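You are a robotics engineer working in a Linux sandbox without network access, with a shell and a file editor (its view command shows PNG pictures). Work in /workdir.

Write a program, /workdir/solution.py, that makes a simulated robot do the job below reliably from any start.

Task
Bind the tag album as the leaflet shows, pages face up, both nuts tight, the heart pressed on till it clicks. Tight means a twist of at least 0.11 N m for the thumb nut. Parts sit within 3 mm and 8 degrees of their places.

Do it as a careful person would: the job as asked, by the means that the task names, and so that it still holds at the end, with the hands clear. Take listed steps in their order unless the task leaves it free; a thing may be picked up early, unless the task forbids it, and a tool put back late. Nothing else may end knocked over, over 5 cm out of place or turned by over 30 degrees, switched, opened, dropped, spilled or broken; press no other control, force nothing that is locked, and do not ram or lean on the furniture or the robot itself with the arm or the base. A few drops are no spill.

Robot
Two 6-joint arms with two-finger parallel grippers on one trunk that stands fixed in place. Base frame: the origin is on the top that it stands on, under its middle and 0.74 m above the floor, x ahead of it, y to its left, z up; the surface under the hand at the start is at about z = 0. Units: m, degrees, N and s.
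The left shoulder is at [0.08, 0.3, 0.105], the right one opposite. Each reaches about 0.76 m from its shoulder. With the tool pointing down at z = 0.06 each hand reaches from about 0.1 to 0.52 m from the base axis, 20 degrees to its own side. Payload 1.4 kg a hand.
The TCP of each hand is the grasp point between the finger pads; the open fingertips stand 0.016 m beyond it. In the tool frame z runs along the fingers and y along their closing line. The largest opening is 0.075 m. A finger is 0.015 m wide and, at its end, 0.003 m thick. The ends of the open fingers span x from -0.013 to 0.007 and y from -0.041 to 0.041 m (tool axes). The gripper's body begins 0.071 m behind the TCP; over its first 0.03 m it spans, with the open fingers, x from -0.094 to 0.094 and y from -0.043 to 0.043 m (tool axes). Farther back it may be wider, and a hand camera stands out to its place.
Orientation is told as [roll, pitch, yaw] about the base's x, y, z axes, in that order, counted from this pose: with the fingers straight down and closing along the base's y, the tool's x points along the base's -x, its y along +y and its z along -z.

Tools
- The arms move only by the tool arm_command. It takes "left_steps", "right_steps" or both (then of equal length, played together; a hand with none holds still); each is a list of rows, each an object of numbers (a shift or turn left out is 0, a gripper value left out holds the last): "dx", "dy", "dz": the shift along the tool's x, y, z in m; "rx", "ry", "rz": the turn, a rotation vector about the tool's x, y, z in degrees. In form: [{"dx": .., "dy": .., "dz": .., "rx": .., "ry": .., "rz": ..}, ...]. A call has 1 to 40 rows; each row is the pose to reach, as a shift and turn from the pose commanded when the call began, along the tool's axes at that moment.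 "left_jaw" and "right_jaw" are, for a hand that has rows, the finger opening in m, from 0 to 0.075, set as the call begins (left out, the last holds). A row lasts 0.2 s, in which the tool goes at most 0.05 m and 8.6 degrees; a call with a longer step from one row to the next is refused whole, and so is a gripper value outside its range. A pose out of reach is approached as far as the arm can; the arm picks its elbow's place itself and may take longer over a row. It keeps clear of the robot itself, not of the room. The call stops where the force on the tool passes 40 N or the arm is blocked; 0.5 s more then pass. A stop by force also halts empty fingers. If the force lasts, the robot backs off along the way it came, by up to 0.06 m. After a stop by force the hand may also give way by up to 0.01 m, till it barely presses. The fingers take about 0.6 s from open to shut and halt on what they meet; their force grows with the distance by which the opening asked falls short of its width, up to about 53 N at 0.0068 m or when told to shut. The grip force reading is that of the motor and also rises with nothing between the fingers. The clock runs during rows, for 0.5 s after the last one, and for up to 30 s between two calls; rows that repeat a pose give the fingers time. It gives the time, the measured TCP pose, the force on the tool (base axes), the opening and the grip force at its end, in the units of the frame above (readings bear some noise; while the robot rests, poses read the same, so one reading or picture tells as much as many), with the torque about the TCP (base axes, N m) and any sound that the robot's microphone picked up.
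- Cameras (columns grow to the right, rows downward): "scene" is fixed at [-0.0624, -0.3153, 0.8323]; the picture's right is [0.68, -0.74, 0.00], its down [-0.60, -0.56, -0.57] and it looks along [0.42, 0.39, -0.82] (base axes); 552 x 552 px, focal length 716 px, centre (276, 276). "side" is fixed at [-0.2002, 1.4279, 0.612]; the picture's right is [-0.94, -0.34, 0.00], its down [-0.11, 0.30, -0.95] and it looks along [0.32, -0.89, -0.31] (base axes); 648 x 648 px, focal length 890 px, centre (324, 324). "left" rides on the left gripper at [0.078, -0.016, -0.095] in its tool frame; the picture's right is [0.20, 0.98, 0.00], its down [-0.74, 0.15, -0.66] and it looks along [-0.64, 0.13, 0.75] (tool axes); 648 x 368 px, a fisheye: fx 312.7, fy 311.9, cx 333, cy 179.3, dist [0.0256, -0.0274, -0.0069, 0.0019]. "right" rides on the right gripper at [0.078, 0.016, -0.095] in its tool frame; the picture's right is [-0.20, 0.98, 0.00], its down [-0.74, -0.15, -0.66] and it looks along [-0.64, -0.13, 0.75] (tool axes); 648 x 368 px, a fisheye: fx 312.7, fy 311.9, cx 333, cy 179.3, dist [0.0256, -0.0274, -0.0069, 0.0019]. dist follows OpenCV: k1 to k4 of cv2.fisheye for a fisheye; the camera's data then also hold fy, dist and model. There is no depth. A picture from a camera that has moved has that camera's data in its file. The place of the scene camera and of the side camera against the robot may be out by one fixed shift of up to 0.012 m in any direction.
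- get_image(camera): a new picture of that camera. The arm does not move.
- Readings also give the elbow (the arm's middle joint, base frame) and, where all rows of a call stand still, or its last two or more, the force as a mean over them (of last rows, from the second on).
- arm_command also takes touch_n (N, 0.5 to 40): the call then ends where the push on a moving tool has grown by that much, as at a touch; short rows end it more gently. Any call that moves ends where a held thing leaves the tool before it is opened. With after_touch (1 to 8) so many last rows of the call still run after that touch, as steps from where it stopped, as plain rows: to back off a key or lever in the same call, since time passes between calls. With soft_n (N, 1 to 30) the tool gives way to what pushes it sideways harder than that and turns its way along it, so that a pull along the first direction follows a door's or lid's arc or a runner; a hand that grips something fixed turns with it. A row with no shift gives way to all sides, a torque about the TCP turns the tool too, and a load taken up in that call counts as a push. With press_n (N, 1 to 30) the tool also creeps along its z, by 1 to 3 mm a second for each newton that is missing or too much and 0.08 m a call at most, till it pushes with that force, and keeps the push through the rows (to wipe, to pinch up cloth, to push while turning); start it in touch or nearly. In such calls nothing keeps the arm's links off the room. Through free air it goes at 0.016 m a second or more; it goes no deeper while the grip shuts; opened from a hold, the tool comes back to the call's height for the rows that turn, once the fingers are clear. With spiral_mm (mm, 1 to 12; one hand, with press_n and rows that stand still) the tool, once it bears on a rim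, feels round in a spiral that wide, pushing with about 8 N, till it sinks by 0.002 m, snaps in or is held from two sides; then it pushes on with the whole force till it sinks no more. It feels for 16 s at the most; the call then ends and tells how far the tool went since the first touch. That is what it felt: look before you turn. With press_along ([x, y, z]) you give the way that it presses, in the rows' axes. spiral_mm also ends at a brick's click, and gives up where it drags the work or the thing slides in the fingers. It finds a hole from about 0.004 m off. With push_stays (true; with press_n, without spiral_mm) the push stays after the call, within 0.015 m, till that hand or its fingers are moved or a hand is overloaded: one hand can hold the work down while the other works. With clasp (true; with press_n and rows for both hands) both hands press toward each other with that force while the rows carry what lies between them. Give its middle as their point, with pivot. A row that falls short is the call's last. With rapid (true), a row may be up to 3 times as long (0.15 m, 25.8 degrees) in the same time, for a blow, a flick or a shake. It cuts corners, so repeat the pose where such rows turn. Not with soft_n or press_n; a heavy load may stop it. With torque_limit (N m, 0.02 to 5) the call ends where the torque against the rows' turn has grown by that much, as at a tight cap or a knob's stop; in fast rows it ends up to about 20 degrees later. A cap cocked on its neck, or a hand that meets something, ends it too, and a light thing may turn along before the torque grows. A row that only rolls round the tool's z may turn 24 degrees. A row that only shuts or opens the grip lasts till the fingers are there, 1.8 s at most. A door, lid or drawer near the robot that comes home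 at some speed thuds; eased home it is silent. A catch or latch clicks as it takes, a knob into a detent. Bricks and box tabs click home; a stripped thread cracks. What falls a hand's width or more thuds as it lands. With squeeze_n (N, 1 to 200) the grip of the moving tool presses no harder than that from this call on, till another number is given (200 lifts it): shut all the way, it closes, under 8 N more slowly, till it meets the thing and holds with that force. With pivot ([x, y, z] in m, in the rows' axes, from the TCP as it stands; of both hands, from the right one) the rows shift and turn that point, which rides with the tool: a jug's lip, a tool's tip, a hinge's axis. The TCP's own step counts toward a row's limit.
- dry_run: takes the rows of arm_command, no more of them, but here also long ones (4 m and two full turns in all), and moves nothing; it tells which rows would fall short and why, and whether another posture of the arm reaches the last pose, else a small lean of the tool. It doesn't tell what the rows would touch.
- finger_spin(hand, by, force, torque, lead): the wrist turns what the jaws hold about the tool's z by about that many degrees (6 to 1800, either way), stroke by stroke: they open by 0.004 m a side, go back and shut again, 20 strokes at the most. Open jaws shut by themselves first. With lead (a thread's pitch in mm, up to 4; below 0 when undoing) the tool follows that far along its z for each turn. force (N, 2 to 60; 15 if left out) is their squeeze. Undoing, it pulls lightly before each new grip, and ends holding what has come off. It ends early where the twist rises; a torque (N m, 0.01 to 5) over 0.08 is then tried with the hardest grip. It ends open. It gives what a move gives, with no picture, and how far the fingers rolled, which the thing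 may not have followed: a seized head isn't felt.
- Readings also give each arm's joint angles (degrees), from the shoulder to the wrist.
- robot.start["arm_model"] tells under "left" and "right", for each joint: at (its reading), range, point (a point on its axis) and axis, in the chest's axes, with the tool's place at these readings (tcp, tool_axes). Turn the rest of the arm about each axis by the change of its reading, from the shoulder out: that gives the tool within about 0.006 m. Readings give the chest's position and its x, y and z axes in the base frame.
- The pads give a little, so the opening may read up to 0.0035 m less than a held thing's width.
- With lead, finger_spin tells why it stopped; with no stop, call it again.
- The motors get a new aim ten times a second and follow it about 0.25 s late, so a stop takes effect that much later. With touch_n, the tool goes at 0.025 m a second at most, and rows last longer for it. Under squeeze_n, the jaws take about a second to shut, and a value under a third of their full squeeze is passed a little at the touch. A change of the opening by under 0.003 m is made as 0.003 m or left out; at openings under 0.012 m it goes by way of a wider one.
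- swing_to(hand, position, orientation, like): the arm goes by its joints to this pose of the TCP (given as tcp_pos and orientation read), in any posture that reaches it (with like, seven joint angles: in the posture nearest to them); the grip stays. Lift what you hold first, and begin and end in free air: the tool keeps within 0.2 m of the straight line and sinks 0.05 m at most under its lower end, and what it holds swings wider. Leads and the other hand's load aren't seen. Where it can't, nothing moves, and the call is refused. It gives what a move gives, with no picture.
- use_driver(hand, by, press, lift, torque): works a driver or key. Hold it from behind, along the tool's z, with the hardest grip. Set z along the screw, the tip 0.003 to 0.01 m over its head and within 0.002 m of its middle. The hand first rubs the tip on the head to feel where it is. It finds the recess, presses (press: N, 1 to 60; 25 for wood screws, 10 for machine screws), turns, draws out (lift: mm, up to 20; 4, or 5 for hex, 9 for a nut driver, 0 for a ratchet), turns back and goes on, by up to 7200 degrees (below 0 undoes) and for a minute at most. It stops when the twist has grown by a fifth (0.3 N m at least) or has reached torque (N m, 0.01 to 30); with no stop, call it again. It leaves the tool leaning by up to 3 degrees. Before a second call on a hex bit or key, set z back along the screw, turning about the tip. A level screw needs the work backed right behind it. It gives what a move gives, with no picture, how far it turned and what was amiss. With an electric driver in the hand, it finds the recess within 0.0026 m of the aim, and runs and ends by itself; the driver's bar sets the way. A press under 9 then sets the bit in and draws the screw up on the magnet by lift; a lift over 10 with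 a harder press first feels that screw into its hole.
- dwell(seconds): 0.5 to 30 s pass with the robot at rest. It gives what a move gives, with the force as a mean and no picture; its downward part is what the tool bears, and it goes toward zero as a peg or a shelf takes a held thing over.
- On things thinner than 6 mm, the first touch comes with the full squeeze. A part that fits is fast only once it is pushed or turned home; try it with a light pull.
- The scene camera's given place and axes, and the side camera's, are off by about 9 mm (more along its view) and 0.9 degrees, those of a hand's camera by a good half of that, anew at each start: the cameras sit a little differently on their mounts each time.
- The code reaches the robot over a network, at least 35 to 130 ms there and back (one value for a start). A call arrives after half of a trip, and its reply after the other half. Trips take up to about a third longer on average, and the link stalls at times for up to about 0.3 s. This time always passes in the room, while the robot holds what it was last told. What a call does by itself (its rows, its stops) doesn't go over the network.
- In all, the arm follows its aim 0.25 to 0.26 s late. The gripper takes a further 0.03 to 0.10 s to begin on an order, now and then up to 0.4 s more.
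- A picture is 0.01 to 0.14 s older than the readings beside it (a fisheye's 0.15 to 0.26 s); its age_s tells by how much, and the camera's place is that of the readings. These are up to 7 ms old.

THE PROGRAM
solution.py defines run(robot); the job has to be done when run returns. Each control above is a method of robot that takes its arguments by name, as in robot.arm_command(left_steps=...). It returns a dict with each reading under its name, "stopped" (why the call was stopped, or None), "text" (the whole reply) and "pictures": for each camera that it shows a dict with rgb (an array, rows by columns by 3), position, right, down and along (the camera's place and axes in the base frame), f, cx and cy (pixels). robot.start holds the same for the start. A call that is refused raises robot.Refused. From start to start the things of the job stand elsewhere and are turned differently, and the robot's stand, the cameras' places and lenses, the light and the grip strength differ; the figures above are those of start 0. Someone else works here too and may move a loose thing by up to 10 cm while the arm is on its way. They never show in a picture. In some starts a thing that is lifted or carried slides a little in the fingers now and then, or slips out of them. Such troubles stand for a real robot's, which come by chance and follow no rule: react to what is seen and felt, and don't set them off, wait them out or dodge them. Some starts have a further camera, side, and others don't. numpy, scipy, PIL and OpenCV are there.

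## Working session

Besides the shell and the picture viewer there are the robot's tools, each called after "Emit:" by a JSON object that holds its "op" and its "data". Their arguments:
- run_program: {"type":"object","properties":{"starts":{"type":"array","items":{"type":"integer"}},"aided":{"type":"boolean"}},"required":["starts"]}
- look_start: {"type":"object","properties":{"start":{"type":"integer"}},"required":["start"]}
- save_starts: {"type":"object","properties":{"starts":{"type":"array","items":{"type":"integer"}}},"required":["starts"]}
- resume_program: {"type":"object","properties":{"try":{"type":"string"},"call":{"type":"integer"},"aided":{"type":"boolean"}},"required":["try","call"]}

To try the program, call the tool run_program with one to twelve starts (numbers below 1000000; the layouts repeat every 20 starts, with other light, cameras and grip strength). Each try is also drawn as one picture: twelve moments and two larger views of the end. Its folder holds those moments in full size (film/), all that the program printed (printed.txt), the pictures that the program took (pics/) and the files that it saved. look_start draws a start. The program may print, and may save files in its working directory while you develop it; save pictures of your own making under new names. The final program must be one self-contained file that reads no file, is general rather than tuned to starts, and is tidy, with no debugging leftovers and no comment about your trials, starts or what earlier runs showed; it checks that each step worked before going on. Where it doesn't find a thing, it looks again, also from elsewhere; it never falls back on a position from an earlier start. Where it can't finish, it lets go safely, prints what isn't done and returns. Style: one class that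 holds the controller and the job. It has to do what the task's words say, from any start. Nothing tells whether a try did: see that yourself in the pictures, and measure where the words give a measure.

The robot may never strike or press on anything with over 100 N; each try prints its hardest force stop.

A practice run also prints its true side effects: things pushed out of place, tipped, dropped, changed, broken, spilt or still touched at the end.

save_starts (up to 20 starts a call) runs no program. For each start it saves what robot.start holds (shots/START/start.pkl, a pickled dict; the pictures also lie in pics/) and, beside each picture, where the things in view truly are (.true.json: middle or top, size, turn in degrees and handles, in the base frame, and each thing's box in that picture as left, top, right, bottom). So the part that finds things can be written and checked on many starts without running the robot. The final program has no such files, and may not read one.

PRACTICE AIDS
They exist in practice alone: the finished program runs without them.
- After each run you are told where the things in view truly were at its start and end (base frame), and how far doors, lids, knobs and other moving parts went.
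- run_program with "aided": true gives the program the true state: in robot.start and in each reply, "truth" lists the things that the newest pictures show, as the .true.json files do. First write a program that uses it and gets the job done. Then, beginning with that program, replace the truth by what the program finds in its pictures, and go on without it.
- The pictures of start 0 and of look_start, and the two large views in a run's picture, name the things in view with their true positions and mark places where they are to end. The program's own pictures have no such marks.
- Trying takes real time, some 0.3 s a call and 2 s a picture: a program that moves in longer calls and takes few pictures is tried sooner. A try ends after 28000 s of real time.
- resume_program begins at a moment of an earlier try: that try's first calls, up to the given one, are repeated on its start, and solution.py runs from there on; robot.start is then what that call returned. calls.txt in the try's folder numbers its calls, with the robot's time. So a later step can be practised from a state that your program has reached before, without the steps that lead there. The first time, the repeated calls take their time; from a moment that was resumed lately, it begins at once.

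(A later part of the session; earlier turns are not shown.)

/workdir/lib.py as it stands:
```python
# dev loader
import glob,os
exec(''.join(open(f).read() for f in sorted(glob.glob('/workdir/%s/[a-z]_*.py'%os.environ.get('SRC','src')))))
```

Emit:
{"op": "run_program", "data": {"starts": [116,117,118,119,120,121,122,123,125,126,127,128]}}

```text
start 116: the program ran to its end; ended at 1511 s after 611 calls; force stops 0; side effects: none; picture: runs/068_start116/film.png
truly, at the start (base frame, m): spine strip middle [0.257, -0.045, 0.021], turned 0.0 degrees; album page middle [0.327, 0.27, 0.022], turned -90.0 degrees; spine strip middle [0.257, -0.091, 0.021], turned 0.0 degrees; album page middle [0.227, 0.27, 0.022], turned -90.0 degrees; spine strip middle [0.257, -0.137, 0.021], turned 0.0 degrees; album page middle [0.422, 0.27, 0.022], turned -90.0 degrees; spine strip middle [0.257, -0.183, 0.021], turned 0.0 degrees; album front cover middle [0.417, -0.125, 0.023], turned -90.0 degrees; thumb nut middle [0.343, 0.125, 0.017], turned 48.0 degrees; thumb nut middle [0.462, 0.009, 0.017], turned 92.0 degrees; heart brad middle [0.423, 0.116, 0.018], turned -5.0 degrees; folded teal t-shirt middle [0.282, -0.334, 0.03], turned -89.0 degrees; folded teal t-shirt middle [0.288, -0.329, 0.01], turned -91.0 degrees; yellow t-shirt middle [0.314, 0.483, 0.037], its own corners (two of the hem, then the upper outer ends) [[0.328, 0.434, 0.005], [0.268, 0.452, 0.006], [0.227, 0.481, 0.005], [0.327, 0.518, 0.006]], the middle of its top edge [0.268, 0.465, 0.051], 18% lying open; t-shirt basket middle [0.302, 0.48, 0.033], turned 0.0 degrees; album kit board middle [0.322, 0.07, 0.01], turned -90.0 degrees
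truly, at the end (base frame, m): spine strip middle [0.306, 0.07, 0.015], turned -91.0 degrees; album page middle [0.287, 0.07, 0.021], turned -91.0 degrees; spine strip middle [0.306, 0.07, 0.022], turned -91.0 degrees; album page middle [0.287, 0.07, 0.028], turned -91.0 degrees; spine strip middle [0.306, 0.069, 0.029], turned -91.0 degrees; album page middle [0.287, 0.07, 0.035], turned -91.0 degrees; spine strip middle [0.306, 0.069, 0.036], turned 89.0 degrees; album front cover middle [0.287, 0.07, 0.043], turned -91.0 degrees; thumb nut middle [0.306, 0.11, 0.047], turned -34.0 degrees; thumb nut middle [0.306, 0.03, 0.047], turned 123.0 degrees; heart brad middle [0.278, 0.039, 0.049], turned -92.0 degrees; folded teal t-shirt middle [0.282, -0.334, 0.03], turned -89.0 degrees; yellow t-shirt middle [0.314, 0.483, 0.037], its own corners (two of the hem, then the upper outer ends) [[0.328, 0.434, 0.005], [0.268, 0.452, 0.006], [0.227, 0.481, 0.005], [0.327, 0.518, 0.006]], the middle of its top edge [0.268, 0.465, 0.051], 18% lying open; folded teal t-shirt middle [0.288, -0.329, 0.01], turned -91.0 degrees; t-shirt basket middle [0.302, 0.48, 0.033], turned 0.0 degrees; album back cover middle [0.287, 0.07, 0.029], turned -91.0 degrees
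Setback: the right arm was stopped: stopped in row 5 (right hand): the held thing left the tool; the commanded pose is now the measured one.
Setback: the fingers have not closed on the spine strip.
Setback: the fingers have not closed on the spine strip.
The album is bound.

start 117: the program ran to its end; ended at 1328 s after 555 calls; force stops 0; side effects: none; picture: runs/068_start117/film.png
truly, at the start (base frame, m): spine strip middle [0.207, -0.095, 0.021], turned 0.0 degrees; album page middle [0.277, 0.22, 0.022], turned -90.0 degrees; spine strip middle [0.207, -0.141, 0.021], turned 0.0 degrees; album page middle [0.177, 0.22, 0.022], turned -90.0 degrees; spine strip middle [0.207, -0.187, 0.021], turned 0.0 degrees; album page middle [0.372, 0.22, 0.022], turned -90.0 degrees; spine strip middle [0.207, -0.233, 0.021], turned 0.0 degrees; album front cover middle [0.367, -0.175, 0.023], turned -90.0 degrees; thumb nut middle [0.274, 0.124, 0.017], turned 45.0 degrees; thumb nut middle [0.384, 0.071, 0.017], turned -171.0 degrees; heart brad middle [0.297, -0.179, 0.018], turned -84.0 degrees; yellow t-shirt middle [0.264, 0.433, 0.037], its own corners (two of the hem, then the upper outer ends) [[0.278, 0.384, 0.005], [0.218, 0.402, 0.006], [0.177, 0.431, 0.005], [0.277, 0.468, 0.006]], the middle of its top edge [0.218, 0.415, 0.051], 18% lying open; folded teal t-shirt middle [0.232, -0.384, 0.03], turned -89.0 degrees; folded teal t-shirt middle [0.238, -0.379, 0.01], turned -91.0 degrees; t-shirt basket middle [0.252, 0.43, 0.033], turned 0.0 degrees; album leaflet middle [0.543, 0.033, 0.133], turned -91.0 degrees
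truly, at the end (base frame, m): spine strip middle [0.256, 0.02, 0.015], turned 90.0 degrees; album page middle [0.237, 0.021, 0.021], turned -90.0 degrees; spine strip middle [0.256, 0.02, 0.022], turned 90.0 degrees; album page middle [0.236, 0.021, 0.028], turned -90.0 degrees; spine strip middle [0.255, 0.02, 0.029], turned 90.0 degrees; album page middle [0.237, 0.021, 0.035], turned -91.0 degrees; spine strip middle [0.256, 0.02, 0.036], turned 90.0 degrees; album front cover middle [0.237, 0.021, 0.043], turned -91.0 degrees; thumb nut middle [0.256, -0.02, 0.047], turned 53.0 degrees; thumb nut middle [0.256, 0.06, 0.047], turned 179.0 degrees; heart brad middle [0.228, -0.01, 0.049], turned -90.0 degrees; yellow t-shirt middle [0.264, 0.433, 0.037], its own corners (two of the hem, then the upper outer ends) [[0.278, 0.384, 0.005], [0.218, 0.402, 0.006], [0.177, 0.431, 0.005], [0.277, 0.468, 0.006]], the middle of its top edge [0.218, 0.415, 0.051], 18% lying open; folded teal t-shirt middle [0.232, -0.384, 0.03], turned -89.0 degrees; t-shirt basket middle [0.252, 0.43, 0.033], turned 0.0 degrees; folded teal t-shirt middle [0.238, -0.379, 0.01], turned -91.0 degrees; album back cover middle [0.237, 0.02, 0.029], turned -90.0 degrees
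The album is bound.

start 118: the program ran to its end; ended at 1532 s after 623 calls; force stops 0; side effects: none; picture: runs/068_start118/film.png
truly, at the start (base frame, m): spine strip middle [0.257, -0.095, 0.021], turned 0.0 degrees; album page middle [0.327, 0.22, 0.022], turned -90.0 degrees; spine strip middle [0.257, -0.141, 0.021], turned 0.0 degrees; album page middle [0.227, 0.22, 0.022], turned -90.0 degrees; spine strip middle [0.257, -0.187, 0.021], turned 0.0 degrees; album page middle [0.422, 0.22, 0.022], turned -90.0 degrees; spine strip middle [0.257, -0.233, 0.021], turned 0.0 degrees; album front cover middle [0.417, -0.175, 0.023], turned -90.0 degrees; thumb nut middle [0.384, 0.045, 0.017], turned -135.0 degrees; thumb nut middle [0.45, -0.021, 0.017], turned 137.0 degrees; heart brad middle [0.331, 0.129, 0.018], turned -146.0 degrees; folded teal t-shirt middle [0.282, -0.384, 0.03], turned -89.0 degrees; yellow t-shirt middle [0.314, 0.433, 0.037], its own corners (two of the hem, then the upper outer ends) [[0.328, 0.384, 0.005], [0.268, 0.402, 0.006], [0.227, 0.431, 0.005], [0.327, 0.468, 0.006]], the middle of its top edge [0.268, 0.415, 0.051], 18% lying open; folded teal t-shirt middle [0.288, -0.379, 0.01], turned -91.0 degrees; t-shirt basket middle [0.302, 0.43, 0.033], turned 0.0 degrees; album kit board middle [0.322, 0.02, 0.01], turned -90.0 degrees
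truly, at the end (base frame, m): spine strip middle [0.306, 0.02, 0.015], turned 89.0 degrees; album page middle [0.287, 0.02, 0.021], turned -91.0 degrees; spine strip middle [0.306, 0.02, 0.022], turned 89.0 degrees; album page middle [0.287, 0.021, 0.028], turned -91.0 degrees; spine strip middle [0.306, 0.02, 0.029], turned 89.0 degrees; album page middle [0.287, 0.021, 0.035], turned -91.0 degrees; spine strip middle [0.306, 0.02, 0.036], turned 89.0 degrees; album front cover middle [0.287, 0.021, 0.043], turned -91.0 degrees; thumb nut middle [0.306, 0.06, 0.047], turned -128.0 degrees; thumb nut middle [0.306, -0.02, 0.047], turned -16.0 degrees; heart brad middle [0.278, -0.01, 0.049], turned -91.0 degrees; folded teal t-shirt middle [0.282, -0.384, 0.03], turned -89.0 degrees; yellow t-shirt middle [0.314, 0.433, 0.037], its own corners (two of the hem, then the upper outer ends) [[0.328, 0.384, 0.005], [0.268, 0.402, 0.006], [0.227, 0.431, 0.005], [0.327, 0.468, 0.006]], the middle of its top edge [0.268, 0.415, 0.051], 18% lying open; folded teal t-shirt middle [0.288, -0.379, 0.01], turned -91.0 degrees; t-shirt basket middle [0.302, 0.43, 0.033], turned 0.0 degrees; red tape gun middle [0.111, 0.72, 0.029], turned 0.0 degrees
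The album is bound.

start 119: the program ran to its end; ended at 1407 s after 596 calls; force stops 0; side effects: none; picture: runs/068_start119/film.png
truly, at the start (base frame, m): spine strip middle [0.257, 0.055, 0.021], turned 0.0 degrees; album page middle [0.327, 0.37, 0.022], turned -90.0 degrees; spine strip middle [0.257, 0.009, 0.021], turned 0.0 degrees; album page middle [0.227, 0.37, 0.022], turned -90.0 degrees; spine strip middle [0.257, -0.037, 0.021], turned 0.0 degrees; album page middle [0.422, 0.37, 0.022], turned -90.0 degrees; spine strip middle [0.257, -0.083, 0.021], turned 0.0 degrees; album front cover middle [0.417, -0.025, 0.023], turned -90.0 degrees; thumb nut middle [0.422, 0.07, 0.017], turned -108.0 degrees; thumb nut middle [0.318, 0.252, 0.017], turned -173.0 degrees; heart brad middle [0.343, 0.113, 0.018], turned 123.0 degrees; folded teal t-shirt middle [0.282, -0.234, 0.03], turned -89.0 degrees; folded teal t-shirt middle [0.288, -0.229, 0.01], turned -91.0 degrees; album kit board middle [0.322, 0.17, 0.01], turned -90.0 degrees; album back cover middle [0.287, 0.17, 0.029], turned -90.0 degrees; album leaflet middle [0.593, 0.098, 0.133], turned -89.0 degrees
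truly, at the end (base frame, m): spine strip middle [0.306, 0.17, 0.015], turned -90.0 degrees; album page middle [0.287, 0.169, 0.021], turned -90.0 degrees; spine strip middle [0.306, 0.169, 0.022], turned -90.0 degrees; album page middle [0.287, 0.169, 0.028], turned -90.0 degrees; spine strip middle [0.306, 0.169, 0.029], turned -90.0 degrees; album page middle [0.287, 0.169, 0.035], turned -90.0 degrees; spine strip middle [0.306, 0.169, 0.036], turned -90.0 degrees; album front cover middle [0.287, 0.169, 0.043], turned -90.0 degrees; thumb nut middle [0.307, 0.21, 0.047], turned -84.0 degrees; thumb nut middle [0.306, 0.13, 0.047], turned 12.0 degrees; heart brad middle [0.279, 0.138, 0.049], turned -91.0 degrees; folded teal t-shirt middle [0.282, -0.234, 0.03], turned -89.0 degrees; folded teal t-shirt middle [0.288, -0.229, 0.01], turned -91.0 degrees; yellow t-shirt middle [0.314, 0.583, 0.037], its own corners (two of the hem, then the upper outer ends) [[0.328, 0.534, 0.005], [0.268, 0.552, 0.006], [0.227, 0.581, 0.005], [0.327, 0.618, 0.006]], the middle of its top edge [0.268, 0.565, 0.051], 18% lying open; t-shirt basket middle [0.302, 0.58, 0.033], turned 0.0 degrees; album back cover middle [0.287, 0.17, 0.029], turned -90.0 degrees
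Setback: the left arm was stopped: stopped in row 11 (left hand): the held thing left the tool; the commanded pose is now the measured one.
The album is bound.

start 120: the program ran to its end; ended at 1406 s after 566 calls; force stops 0; side effects: none; picture: runs/068_start120/film.png
truly, at the start (base frame, m): spine strip middle [0.307, -0.045, 0.021], turned 0.0 degrees; album page middle [0.377, 0.27, 0.022], turned -90.0 degrees; spine strip middle [0.307, -0.091, 0.021], turned 0.0 degrees; album page middle [0.277, 0.27, 0.022], turned -90.0 degrees; spine strip middle [0.307, -0.137, 0.021], turned 0.0 degrees; album page middle [0.472, 0.27, 0.022], turned -90.0 degrees; spine strip middle [0.307, -0.183, 0.021], turned 0.0 degrees; album front cover middle [0.467, -0.125, 0.023], turned -90.0 degrees; thumb nut middle [0.415, -0.004, 0.017], turned -146.0 degrees; thumb nut middle [0.505, 0.083, 0.017], turned 89.0 degrees; heart brad middle [0.417, 0.07, 0.018], turned 41.0 degrees; folded teal t-shirt middle [0.332, -0.334, 0.03], turned -89.0 degrees; folded teal t-shirt middle [0.338, -0.329, 0.01], turned -91.0 degrees; yellow t-shirt middle [0.364, 0.483, 0.037], its own corners (two of the hem, then the upper outer ends) [[0.378, 0.434, 0.005], [0.318, 0.452, 0.006], [0.277, 0.481, 0.005], [0.377, 0.518, 0.006]], the middle of its top edge [0.318, 0.465, 0.051], 18% lying open; t-shirt basket middle [0.352, 0.48, 0.033], turned 0.0 degrees; album kit board middle [0.372, 0.07, 0.01], turned -90.0 degrees
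truly, at the end (base frame, m): spine strip middle [0.356, 0.07, 0.015], turned -90.0 degrees; album page middle [0.338, 0.071, 0.021], turned -90.0 degrees; spine strip middle [0.356, 0.071, 0.022], turned -90.0 degrees; album page middle [0.337, 0.071, 0.028], turned -90.0 degrees; spine strip middle [0.356, 0.071, 0.029], turned 90.0 degrees; album page middle [0.337, 0.071, 0.035], turned -90.0 degrees; spine strip middle [0.356, 0.071, 0.036], turned 90.0 degrees; album front cover middle [0.337, 0.071, 0.043], turned -90.0 degrees; thumb nut middle [0.356, 0.11, 0.047], turned -102.0 degrees; thumb nut middle [0.356, 0.03, 0.047], turned -114.0 degrees; heart brad middle [0.329, 0.04, 0.049], turned -90.0 degrees; folded teal t-shirt middle [0.332, -0.334, 0.03], turned -89.0 degrees; folded teal t-shirt middle [0.338, -0.329, 0.01], turned -91.0 degrees; yellow t-shirt middle [0.364, 0.483, 0.037], its own corners (two of the hem, then the upper outer ends) [[0.378, 0.434, 0.005], [0.318, 0.452, 0.006], [0.277, 0.481, 0.005], [0.377, 0.518, 0.006]], the middle of its top edge [0.318, 0.465, 0.051], 18% lying open; t-shirt basket middle [0.352, 0.48, 0.033], turned 0.0 degrees; album back cover middle [0.337, 0.07, 0.029], turned -90.0 degrees
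Setback: the left arm was stopped: stopped in row 17 (left hand): the held thing left the tool; the commanded pose is now the measured one.
The album is bound.

start 121: the program ran to its end; ended at 1328 s after 531 calls; force stops 0; side effects: none; picture: runs/068_start121/film.png
truly, at the start (base frame, m): spine strip middle [0.257, 0.005, 0.021], turned 0.0 degrees; album page middle [0.327, 0.32, 0.022], turned -90.0 degrees; spine strip middle [0.257, -0.041, 0.021], turned 0.0 degrees; album page middle [0.227, 0.32, 0.022], turned -90.0 degrees; spine strip middle [0.257, -0.087, 0.021], turned 0.0 degrees; album page middle [0.422, 0.32, 0.022], turned -90.0 degrees; spine strip middle [0.257, -0.133, 0.021], turned 0.0 degrees; album front cover middle [0.417, -0.075, 0.023], turned -90.0 degrees; thumb nut middle [0.349, 0.005, 0.017], turned -72.0 degrees; thumb nut middle [0.432, 0.22, 0.017], turned -85.0 degrees; heart brad middle [0.363, 0.215, 0.018], turned 8.0 degrees; folded teal t-shirt middle [0.282, -0.284, 0.03], turned -89.0 degrees; folded teal t-shirt middle [0.288, -0.279, 0.01], turned -91.0 degrees; album kit board middle [0.322, 0.12, 0.01], turned -90.0 degrees; album back cover middle [0.287, 0.12, 0.029], turned -90.0 degrees; album leaflet middle [0.595, 0.162, 0.133], turned -90.0 degrees
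truly, at the end (base frame, m): spine strip middle [0.306, 0.12, 0.015], turned -91.0 degrees; album page middle [0.287, 0.12, 0.021], turned -90.0 degrees; spine strip middle [0.306, 0.12, 0.022], turned -90.0 degrees; album page middle [0.287, 0.12, 0.028], turned -90.0 degrees; spine strip middle [0.306, 0.12, 0.029], turned -90.0 degrees; album page middle [0.287, 0.12, 0.035], turned -90.0 degrees; spine strip middle [0.305, 0.12, 0.036], turned -91.0 degrees; album front cover middle [0.287, 0.12, 0.043], turned -91.0 degrees; thumb nut middle [0.306, 0.08, 0.047], turned -37.0 degrees; thumb nut middle [0.306, 0.16, 0.047], turned -65.0 degrees; heart brad middle [0.278, 0.089, 0.049], turned -90.0 degrees; folded teal t-shirt middle [0.282, -0.284, 0.03], turned -89.0 degrees; folded teal t-shirt middle [0.288, -0.279, 0.01], turned -91.0 degrees; yellow t-shirt middle [0.314, 0.533, 0.037], its own corners (two of the hem, then the upper outer ends) [[0.328, 0.484, 0.005], [0.268, 0.502, 0.006], [0.227, 0.531, 0.005], [0.327, 0.568, 0.006]], the middle of its top edge [0.268, 0.515, 0.051], 18% lying open; t-shirt basket middle [0.302, 0.53, 0.033], turned 0.0 degrees; album back cover middle [0.287, 0.12, 0.029], turned -90.0 degrees
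Setback: the fingers have not closed on the spine strip.
The album is bound.

start 122: the program ran to its end; ended at 1470 s after 595 calls; force stops 0; side effects: none; picture: runs/068_start122/film.png
truly, at the start (base frame, m): spine strip middle [0.207, 0.055, 0.021], turned 0.0 degrees; album page middle [0.277, 0.37, 0.022], turned -90.0 degrees; spine strip middle [0.207, 0.009, 0.021], turned 0.0 degrees; album page middle [0.177, 0.37, 0.022], turned -90.0 degrees; spine strip middle [0.207, -0.037, 0.021], turned 0.0 degrees; album page middle [0.372, 0.37, 0.022], turned -90.0 degrees; spine strip middle [0.207, -0.083, 0.021], turned 0.0 degrees; album front cover middle [0.367, -0.025, 0.023], turned -90.0 degrees; thumb nut middle [0.303, 0.108, 0.017], turned 170.0 degrees; thumb nut middle [0.37, 0.224, 0.017], turned 163.0 degrees; heart brad middle [0.376, 0.106, 0.018], turned 38.0 degrees; folded teal t-shirt middle [0.232, -0.234, 0.03], turned -89.0 degrees; folded teal t-shirt middle [0.238, -0.229, 0.01], turned -91.0 degrees; album kit board middle [0.272, 0.17, 0.01], turned -90.0 degrees; album leaflet middle [0.545, 0.135, 0.133], turned -88.0 degrees; album back cover middle [0.237, 0.17, 0.029], turned -90.0 degrees
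truly, at the end (base frame, m): album page middle [0.237, 0.169, 0.021], turned -91.0 degrees; spine strip middle [0.256, 0.169, 0.022], turned -91.0 degrees; album page middle [0.237, 0.17, 0.028], turned -91.0 degrees; spine strip middle [0.256, 0.17, 0.029], turned -91.0 degrees; album page middle [0.237, 0.169, 0.035], turned -91.0 degrees; spine strip middle [0.256, 0.169, 0.036], turned -91.0 degrees; album front cover middle [0.237, 0.169, 0.043], turned -91.0 degrees; thumb nut middle [0.256, 0.21, 0.047], turned -159.0 degrees; thumb nut middle [0.256, 0.13, 0.047], turned 167.0 degrees; heart brad middle [0.229, 0.138, 0.049], turned -91.0 degrees; folded teal t-shirt middle [0.232, -0.234, 0.03], turned -89.0 degrees; folded teal t-shirt middle [0.238, -0.229, 0.01], turned -91.0 degrees; yellow t-shirt middle [0.264, 0.583, 0.037], its own corners (two of the hem, then the upper outer ends) [[0.278, 0.534, 0.005], [0.218, 0.552, 0.006], [0.177, 0.581, 0.005], [0.277, 0.618, 0.006]], the middle of its top edge [0.218, 0.565, 0.051], 18% lying open; t-shirt basket middle [0.252, 0.58, 0.033], turned 0.0 degrees; album back cover middle [0.237, 0.17, 0.029], turned -90.0 degrees; album kit board middle [0.272, 0.17, 0.01], turned -90.0 degrees
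Setback: the left arm was stopped: stopped in row 7 (left hand): the held thing left the tool; the commanded pose is now the measured one.
Setback: the left arm was stopped: stopped in row 14 (left hand): the held thing left the tool; the commanded pose is now the measured one.
Setback: the left arm was stopped: stopped in row 20 (left hand): the held thing left the tool; the commanded pose is now the measured one.
The album is bound.

start 123: the program ran to its end; ended at 1698 s after 692 calls; force stops 0; side effects: none; picture: runs/068_start123/film.png
truly, at the start (base frame, m): spine strip middle [0.257, -0.045, 0.021], turned 0.0 degrees; album page middle [0.327, 0.27, 0.022], turned -90.0 degrees; spine strip middle [0.257, -0.091, 0.021], turned 0.0 degrees; album page middle [0.227, 0.27, 0.022], turned -90.0 degrees; spine strip middle [0.257, -0.137, 0.021], turned 0.0 degrees; album page middle [0.422, 0.27, 0.022], turned -90.0 degrees; spine strip middle [0.257, -0.183, 0.021], turned 0.0 degrees; album front cover middle [0.417, -0.125, 0.023], turned -90.0 degrees; thumb nut middle [0.38, 0.162, 0.017], turned -80.0 degrees; thumb nut middle [0.341, -0.091, 0.017], turned 103.0 degrees; heart brad middle [0.46, 0.146, 0.018], turned -24.0 degrees; folded teal t-shirt middle [0.282, -0.334, 0.03], turned -89.0 degrees; folded teal t-shirt middle [0.288, -0.329, 0.01], turned -91.0 degrees; yellow t-shirt middle [0.314, 0.483, 0.037], its own corners (two of the hem, then the upper outer ends) [[0.328, 0.434, 0.005], [0.268, 0.452, 0.006], [0.227, 0.481, 0.005], [0.327, 0.518, 0.006]], the middle of its top edge [0.268, 0.465, 0.051], 18% lying open; t-shirt basket middle [0.302, 0.48, 0.033], turned 0.0 degrees; album kit board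 middle [0.322, 0.07, 0.01], turned -90.0 degrees
truly, at the end (base frame, m): spine strip middle [0.306, 0.07, 0.015], turned -91.0 degrees; album page middle [0.287, 0.07, 0.021], turned -91.0 degrees; spine strip middle [0.306, 0.07, 0.022], turned -91.0 degrees; album page middle [0.288, 0.07, 0.028], turned -90.0 degrees; spine strip middle [0.306, 0.07, 0.029], turned 90.0 degrees; album page middle [0.287, 0.07, 0.035], turned -90.0 degrees; spine strip middle [0.306, 0.069, 0.036], turned 90.0 degrees; album front cover middle [0.287, 0.07, 0.043], turned -90.0 degrees; thumb nut middle [0.306, 0.11, 0.047], turned -79.0 degrees; thumb nut middle [0.306, 0.03, 0.047], turned 92.0 degrees; heart brad middle [0.279, 0.039, 0.049], turned -89.0 degrees; folded teal t-shirt middle [0.282, -0.334, 0.03], turned -89.0 degrees; yellow t-shirt middle [0.314, 0.483, 0.037], its own corners (two of the hem, then the upper outer ends) [[0.328, 0.434, 0.005], [0.268, 0.452, 0.006], [0.227, 0.481, 0.005], [0.327, 0.518, 0.006]], the middle of its top edge [0.268, 0.465, 0.051], 18% lying open; folded teal t-shirt middle [0.288, -0.329, 0.01], turned -91.0 degrees; t-shirt basket middle [0.302, 0.48, 0.033], turned 0.0 degrees; album back cover middle [0.287, 0.07, 0.029], turned -90.0 degrees
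Setback: the left arm was stopped: stopped in row 7 (left hand): the held thing left the tool; the commanded pose is now the measured one.
Setback: the right arm was stopped: stopped in row 14 (right hand): the held thing left the tool; the commanded pose is now the measured one.
The album is bound.

start 125: the program ran to its end; ended at 1519 s after 764 calls; force stops 0; side effects: none; picture: runs/068_start125/film.png
truly, at the start (base frame, m): spine strip middle [0.207, 0.005, 0.021], turned 0.0 degrees; album page middle [0.277, 0.32, 0.022], turned -90.0 degrees; spine strip middle [0.207, -0.041, 0.021], turned 0.0 degrees; album page middle [0.177, 0.32, 0.022], turned -90.0 degrees; spine strip middle [0.207, -0.087, 0.021], turned 0.0 degrees; album page middle [0.372, 0.32, 0.022], turned -90.0 degrees; spine strip middle [0.207, -0.133, 0.021], turned 0.0 degrees; album front cover middle [0.367, -0.075, 0.023], turned -90.0 degrees; thumb nut middle [0.389, 0.024, 0.017], turned 120.0 degrees; thumb nut middle [0.405, 0.214, 0.017], turned 19.0 degrees; heart brad middle [0.299, -0.012, 0.018], turned 43.0 degrees; folded teal t-shirt middle [0.232, -0.284, 0.03], turned -89.0 degrees; folded teal t-shirt middle [0.238, -0.279, 0.01], turned -91.0 degrees; album leaflet middle [0.542, 0.12, 0.133], turned -90.0 degrees; album kit board middle [0.272, 0.12, 0.01], turned -90.0 degrees; album back cover middle [0.237, 0.12, 0.029], turned -90.0 degrees
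truly, at the end (base frame, m): spine strip middle [0.256, 0.12, 0.015], turned 90.0 degrees; album page middle [0.237, 0.121, 0.021], turned -90.0 degrees; spine strip middle [0.256, 0.12, 0.022], turned 90.0 degrees; album page middle [0.237, 0.12, 0.028], turned -90.0 degrees; spine strip middle [0.256, 0.12, 0.029], turned 89.0 degrees; album page middle [0.237, 0.121, 0.035], turned -91.0 degrees; spine strip middle [0.256, 0.12, 0.036], turned -91.0 degrees; album front cover middle [0.237, 0.121, 0.043], turned -91.0 degrees; thumb nut middle [0.256, 0.08, 0.047], turned 152.0 degrees; thumb nut middle [0.256, 0.16, 0.047], turned 28.0 degrees; heart brad middle [0.229, 0.09, 0.049], turned -92.0 degrees; folded teal t-shirt middle [0.232, -0.284, 0.03], turned -89.0 degrees; folded teal t-shirt middle [0.238, -0.279, 0.01], turned -91.0 degrees; yellow t-shirt middle [0.264, 0.533, 0.037], its own corners (two of the hem, then the upper outer ends) [[0.278, 0.484, 0.005], [0.218, 0.502, 0.006], [0.177, 0.531, 0.005], [0.277, 0.568, 0.006]], the middle of its top edge [0.218, 0.515, 0.051], 18% lying open; t-shirt basket middle [0.252, 0.53, 0.033], turned 0.0 degrees; album back cover middle [0.237, 0.12, 0.029], turned -90.0 degrees
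Setback: the left arm was stopped: stopped in row 13 (left hand): the held thing left the tool; the commanded pose is now the measured one.
The album is bound.

start 126: the program ran to its end; ended at 1448 s after 597 calls; force stops 0; side effects: none; picture: runs/068_start126/film.png
truly, at the start (base frame, m): spine strip middle [0.307, -0.145, 0.021], turned 0.0 degrees; album page middle [0.377, 0.17, 0.022], turned -90.0 degrees; spine strip middle [0.307, -0.191, 0.021], turned 0.0 degrees; album page middle [0.277, 0.17, 0.022], turned -90.0 degrees; spine strip middle [0.307, -0.237, 0.021], turned 0.0 degrees; album page middle [0.472, 0.17, 0.022], turned -90.0 degrees; spine strip middle [0.307, -0.283, 0.021], turned 0.0 degrees; album front cover middle [0.467, -0.225, 0.023], turned -90.0 degrees; thumb nut middle [0.367, 0.062, 0.017], turned 151.0 degrees; thumb nut middle [0.502, -0.091, 0.017], turned 30.0 degrees; heart brad middle [0.493, -0.045, 0.018], turned 126.0 degrees; yellow t-shirt middle [0.364, 0.383, 0.037], its own corners (two of the hem, then the upper outer ends) [[0.378, 0.334, 0.005], [0.318, 0.352, 0.006], [0.277, 0.381, 0.005], [0.377, 0.418, 0.006]], the middle of its top edge [0.318, 0.365, 0.051], 18% lying open; t-shirt basket middle [0.352, 0.38, 0.033], turned 0.0 degrees; folded teal t-shirt middle [0.332, -0.434, 0.03], turned -89.0 degrees; folded teal t-shirt middle [0.338, -0.429, 0.01], turned -91.0 degrees; album kit board middle [0.372, -0.03, 0.01], turned -90.0 degrees
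truly, at the end (base frame, m): spine strip middle [0.356, -0.03, 0.015], turned 90.0 degrees; album page middle [0.337, -0.03, 0.021], turned -90.0 degrees; spine strip middle [0.356, -0.03, 0.022], turned 90.0 degrees; album page middle [0.337, -0.029, 0.028], turned -90.0 degrees; spine strip middle [0.356, -0.029, 0.029], turned 90.0 degrees; album page middle [0.337, -0.029, 0.035], turned -90.0 degrees; spine strip middle [0.356, -0.029, 0.036], turned 90.0 degrees; album front cover middle [0.337, -0.029, 0.043], turned -90.0 degrees; thumb nut middle [0.356, 0.01, 0.047], turned 146.0 degrees; thumb nut middle [0.356, -0.07, 0.047], turned 88.0 degrees; heart brad middle [0.329, -0.06, 0.049], turned -88.0 degrees; folded teal t-shirt middle [0.332, -0.434, 0.03], turned -89.0 degrees; yellow t-shirt middle [0.364, 0.383, 0.037], its own corners (two of the hem, then the upper outer ends) [[0.378, 0.334, 0.005], [0.318, 0.352, 0.006], [0.277, 0.381, 0.005], [0.377, 0.418, 0.006]], the middle of its top edge [0.318, 0.365, 0.051], 18% lying open; t-shirt basket middle [0.352, 0.38, 0.033], turned 0.0 degrees; folded teal t-shirt middle [0.338, -0.429, 0.01], turned -91.0 degrees; red tape gun middle [0.161, 0.67, 0.029], turned 0.0 degrees
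Setback: the left arm was stopped: stopped in row 13 (left hand): the held thing left the tool; the commanded pose is now the measured one.
The album is bound.

start 127: the program ran to its end; ended at 1753 s after 704 calls; force stops 0; side effects: none; picture: runs/068_start127/film.png
truly, at the start (base frame, m): spine strip middle [0.307, -0.095, 0.021], turned 0.0 degrees; album page middle [0.377, 0.22, 0.022], turned -90.0 degrees; spine strip middle [0.307, -0.141, 0.021], turned 0.0 degrees; album page middle [0.277, 0.22, 0.022], turned -90.0 degrees; spine strip middle [0.307, -0.187, 0.021], turned 0.0 degrees; album page middle [0.472, 0.22, 0.022], turned -90.0 degrees; spine strip middle [0.307, -0.233, 0.021], turned 0.0 degrees; album front cover middle [0.467, -0.175, 0.023], turned -90.0 degrees; thumb nut middle [0.506, 0.001, 0.017], turned -163.0 degrees; thumb nut middle [0.5, 0.092, 0.017], turned -81.0 degrees; heart brad middle [0.407, -0.073, 0.018], turned 151.0 degrees; folded teal t-shirt middle [0.332, -0.384, 0.03], turned -89.0 degrees; folded teal t-shirt middle [0.338, -0.379, 0.01], turned -91.0 degrees; yellow t-shirt middle [0.364, 0.433, 0.037], its own corners (two of the hem, then the upper outer ends) [[0.378, 0.384, 0.005], [0.318, 0.402, 0.006], [0.277, 0.431, 0.005], [0.377, 0.468, 0.006]], the middle of its top edge [0.318, 0.415, 0.051], 18% lying open; t-shirt basket middle [0.352, 0.43, 0.033], turned 0.0 degrees; album kit board middle [0.372, 0.02, 0.01], turned -90.0 degrees
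truly, at the end (base frame, m): spine strip middle [0.356, 0.02, 0.015], turned -90.0 degrees; album page middle [0.337, 0.02, 0.021], turned -90.0 degrees; spine strip middle [0.356, 0.02, 0.022], turned 89.0 degrees; album page middle [0.337, 0.02, 0.028], turned -90.0 degrees; spine strip middle [0.356, 0.02, 0.029], turned 90.0 degrees; album page middle [0.337, 0.021, 0.035], turned -90.0 degrees; spine strip middle [0.356, 0.021, 0.036], turned 90.0 degrees; album front cover middle [0.337, 0.02, 0.043], turned -90.0 degrees; thumb nut middle [0.356, 0.06, 0.047], turned -145.0 degrees; thumb nut middle [0.356, -0.02, 0.047], turned -65.0 degrees; heart brad middle [0.329, -0.011, 0.049], turned -89.0 degrees; folded teal t-shirt middle [0.332, -0.384, 0.03], turned -89.0 degrees; yellow t-shirt middle [0.364, 0.433, 0.037], its own corners (two of the hem, then the upper outer ends) [[0.378, 0.384, 0.005], [0.318, 0.402, 0.006], [0.277, 0.431, 0.005], [0.377, 0.468, 0.006]], the middle of its top edge [0.318, 0.415, 0.051], 18% lying open; folded teal t-shirt middle [0.338, -0.379, 0.01], turned -91.0 degrees; t-shirt basket middle [0.352, 0.43, 0.033], turned 0.0 degrees; album back cover middle [0.337, 0.02, 0.029], turned -91.0 degrees
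Setback: the thumb nut is not where it was seen.
The album is bound.

start 128: the program ran to its end; ended at 1776 s after 687 calls; force stops 0; side effects: none; picture: runs/068_start128/film.png
truly, at the start (base frame, m): spine strip middle [0.257, -0.095, 0.021], turned 0.0 degrees; album page middle [0.327, 0.22, 0.022], turned -90.0 degrees; spine strip middle [0.257, -0.141, 0.021], turned 0.0 degrees; album page middle [0.227, 0.22, 0.022], turned -90.0 degrees; spine strip middle [0.257, -0.187, 0.021], turned 0.0 degrees; album page middle [0.422, 0.22, 0.022], turned -90.0 degrees; spine strip middle [0.257, -0.233, 0.021], turned 0.0 degrees; album front cover middle [0.417, -0.175, 0.023], turned -90.0 degrees; thumb nut middle [0.397, -0.006, 0.017], turned -129.0 degrees; thumb nut middle [0.433, -0.08, 0.017], turned -164.0 degrees; heart brad middle [0.454, -0.033, 0.018], turned -125.0 degrees; folded teal t-shirt middle [0.282, -0.384, 0.03], turned -89.0 degrees; yellow t-shirt middle [0.314, 0.433, 0.037], its own corners (two of the hem, then the upper outer ends) [[0.328, 0.384, 0.005], [0.268, 0.402, 0.006], [0.227, 0.431, 0.005], [0.327, 0.468, 0.006]], the middle of its top edge [0.268, 0.415, 0.051], 18% lying open; folded teal t-shirt middle [0.288, -0.379, 0.01], turned -91.0 degrees; t-shirt basket middle [0.302, 0.43, 0.033], turned 0.0 degrees; album kit board middle [0.322, 0.02, 0.01], turned -90.0 degrees
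truly, at the end (base frame, m): spine strip middle [0.306, 0.02, 0.015], turned 90.0 degrees; album page middle [0.287, 0.02, 0.021], turned -90.0 degrees; spine strip middle [0.306, 0.021, 0.022], turned 90.0 degrees; album page middle [0.287, 0.02, 0.028], turned -90.0 degrees; spine strip middle [0.306, 0.02, 0.029], turned 89.0 degrees; album page middle [0.287, 0.02, 0.035], turned -91.0 degrees; spine strip middle [0.306, 0.02, 0.036], turned 89.0 degrees; album front cover middle [0.287, 0.021, 0.043], turned -91.0 degrees; thumb nut middle [0.306, -0.02, 0.047], turned -108.0 degrees; thumb nut middle [0.306, 0.06, 0.047], turned -130.0 degrees; heart brad middle [0.278, -0.01, 0.049], turned -90.0 degrees; folded teal t-shirt middle [0.282, -0.384, 0.03], turned -89.0 degrees; yellow t-shirt middle [0.314, 0.433, 0.037], its own corners (two of the hem, then the upper outer ends) [[0.328, 0.384, 0.005], [0.268, 0.402, 0.006], [0.227, 0.431, 0.005], [0.327, 0.468, 0.006]], the middle of its top edge [0.268, 0.415, 0.051], 18% lying open; t-shirt basket middle [0.302, 0.43, 0.033], turned 0.0 degrees; folded teal t-shirt middle [0.288, -0.379, 0.01], turned -91.0 degrees; red tape gun middle [0.111, 0.72, 0.029], turned 0.0 degrees
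Setback: the heart is not where it was seen.
Setback: the heart is not where it was seen.
Setback: the heart is not where it was seen.
Setback: the heart is not where it was seen.
Setback: the heart is not where it was seen.
Setback: the heart is not where it was seen.
Setback: the heart is not where it was seen.
The album is bound.
```

View /workdir/runs/068_start128/film.png

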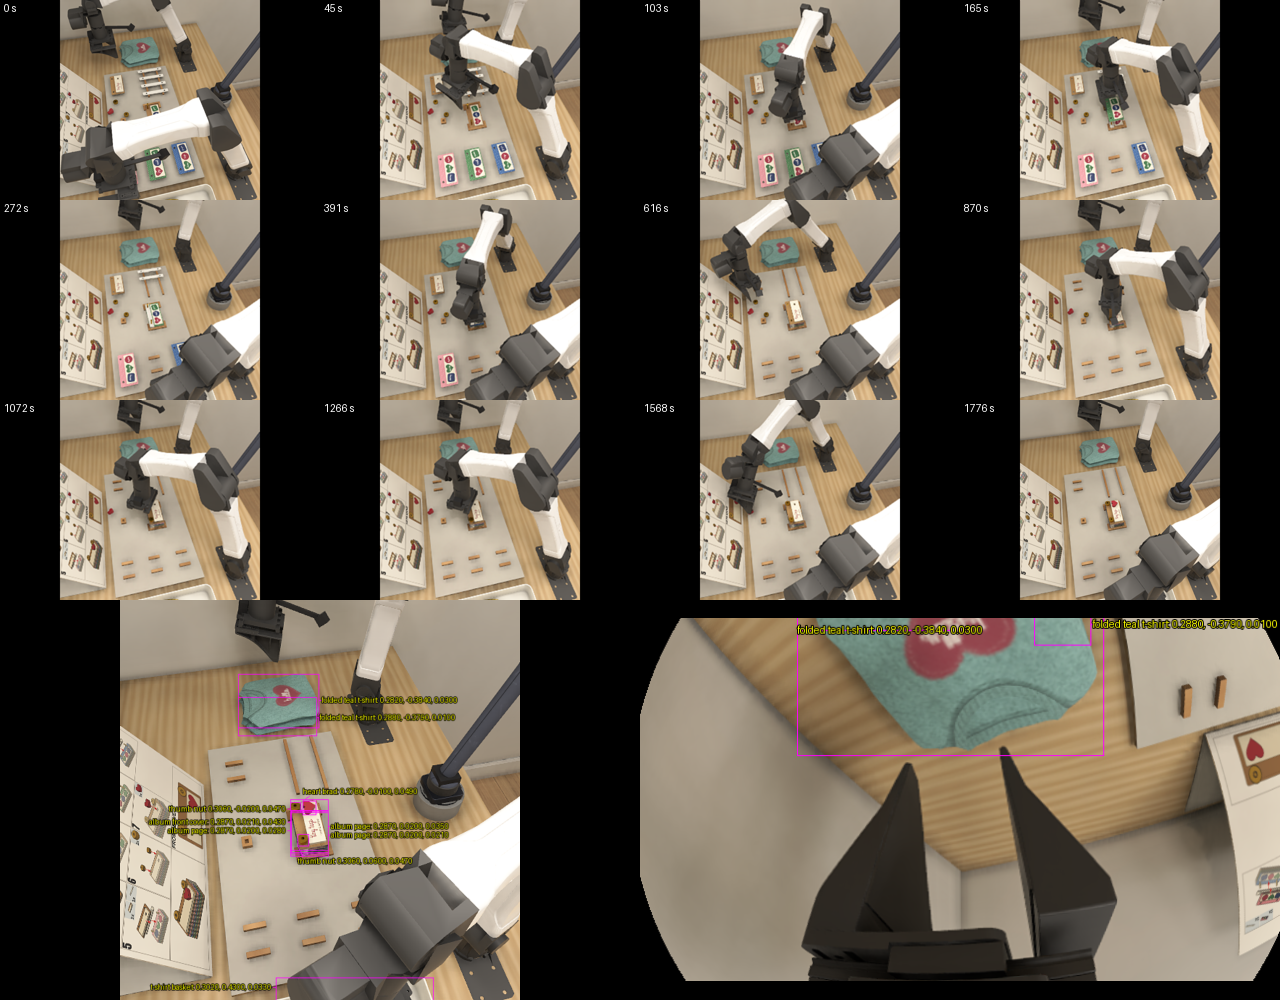

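```bash
cd /workdir; ls runs/068_start128; ls runs/068_start128/pics | grep png | sort -n | tail -45 | tr '\n' ' '; tail -105 runs/068_start128/calls.txt | awk '{printf "%s:%s ", $1, substr($4,1,3)}'; echo; cat mont.py; cat devlib.py
```

```text
calls.txt
film
film.png
pics
printed.txt
solution.py
505_left.png 522_left.png 524_left.png 526_left.png 542_left.png 544_left.png 561_left.png 577_left.png 579_left.png 588_left.png 590_left.png 599_left.png 601_left.png 603_left.png 610_left.png 617_left.png 619_left.png 623_right.png 629_right.png 631_right.png 637_right.png 644_right.png 646_right.png 649_right.png 652_right.png 658_right.png 660_right.png 668_right.png 675_right.png 678_right.png 686_right.png 696_right.png 698_right.png 701_right.png 711_right.png 713_right.png 715_right.png 717_right.png 719_right.png 722_right.png 724_right.png 726_right.png 728_right.png 730_right.png 747_right.png 583:dry 584:dry 585:dry 586:arm 587:get 588:arm 589:get 590:arm 591:arm 592:get 593:arm 594:get 595:dry 596:dry 597:dry 598:dry 599:arm 600:get 601:arm 602:get 603:arm 604:arm 605:dry 606:dry 607:dry 608:dry 609:arm 610:get 611:arm 612:dry 613:dry 614:dry 615:dry 616:arm 617:get 618:arm 619:get 620:arm 621:arm 622:dry 623:dry 624:dry 625:dry 626:arm 627:get 628:arm 629:dry 630:dry 631:dry 632:dry 633:dry 634:dry 635:arm 636:arm 637:get 638:arm 639:get 640:arm 641:arm 642:get 643:arm 644:arm 645:arm 646:arm 647:dry 648:dry 649:arm 650:arm 651:get 652:arm 653:get 654:arm 655:get 656:arm 657:get 658:arm 659:get 660:arm 661:arm 662:get 663:arm 664:get 665:arm 666:get 667:arm 668:get 669:arm 670:get 671:arm 672:arm 673:arm 674:arm 675:arm 676:arm 677:arm 678:arm 679:arm 680:arm 681:arm 682:arm 683:arm 684:arm 685:arm 686:get 687:arm 
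import sys,glob
from PIL import Image, ImageDraw
def mont(files,out,cols=2,scale=1.0):
    ims=[Image.open(f).convert('RGB') for f in files]
    w=int(max(i.size[0] for i in ims)*scale);h=int(max(i.size[1] for i in ims)*scale)
    rows=(len(ims)+cols-1)//cols
    W=Image.new('RGB',(w*cols,h*rows))
    for k,(i,f) in enumerate(zip(ims,files)):
        i=i.resize((int(i.size[0]*scale),int(i.size[1]*scale)),Image.LANCZOS)
        ImageDraw.Draw(i).text((3,3),f.split('/')[-1],fill=(255,255,0))
        W.paste(i,((k%cols)*w,(k//cols)*h))
    W.save(out)
if __name__=='__main__':
    mont(sys.argv[4:],sys.argv[1],int(sys.argv[2]),float(sys.argv[3]))
from lib import *
import pickle,json,glob
from PIL import Image
from tk import load
np.set_printoptions(precision=2,suppress=True,linewidth=200)
exec(open('/workdir/dbg.py').read().split('LOG=[]')[0])
class FakeRobot:
    def __init__(s): s.start=pickle.load(open('/workdir/shots/0/start.pkl','rb'))
def binder(): return AlbumBinder(FakeRobot())
def entries(run):
    L=pickle.load(open(f'/workdir/runs/{run}/log.pkl','rb')); 
    for i,e in enumerate(L): e.setdefault('k',i+1)
    return L
def picfile(run,e):
    return sorted([f for f in glob.glob(f"/workdir/runs/{run}/pics/*.png") if '/000_' not in f],key=lambda f:int(f.split('/')[-1].split('_')[0]))[e['k']]
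def getview(run,e):
    p=load(picfile(run,e)); v=make_view(p); v.rgb=p['rgb']; v.pose=e['tool']@e['mount']; hide_hand(v,e['mount'],e['opening']); return v
def things(e):
    b=binder()
    for t,p in zip(b.things,e['poses']): t.pose=p
    return b
def crop(v,X,r=40,out=300,im=None,s=1):
    u,w=np.round(project(v,apply(inv(v.pose),np.array([X],float)))[0]).astype(int)
    im=v.rgb if im is None else im
    P=np.pad(im,((400*s,400*s),(400*s,400*s),(0,0))); u=np.clip(u,-300,900); w=np.clip(w,-300,700)
    return cv2.resize(P[(w-r+400)*s:(w+r+400)*s,(u-r+400)*s:(u+r+400)*s],(out,out),interpolation=cv2.INTER_CUBIC)
def sheet(ims,cols,f='/workdir/v/a.png'):
    ims=list(ims); ims+=[np.zeros_like(ims[0])]*(-len(ims)%cols)
    Image.fromarray(np.vstack([np.hstack(ims[i:i+cols]) for i in range(0,len(ims),cols)])).save(f)
```

```bash
cd /workdir; P=runs/068_start128/pics; python mont.py v/a.png 3 .8 $P/{623,629,631,637,644,646,649,652,658,660,668,675,678,686,696}_right.png
```

```text
(no output)
```

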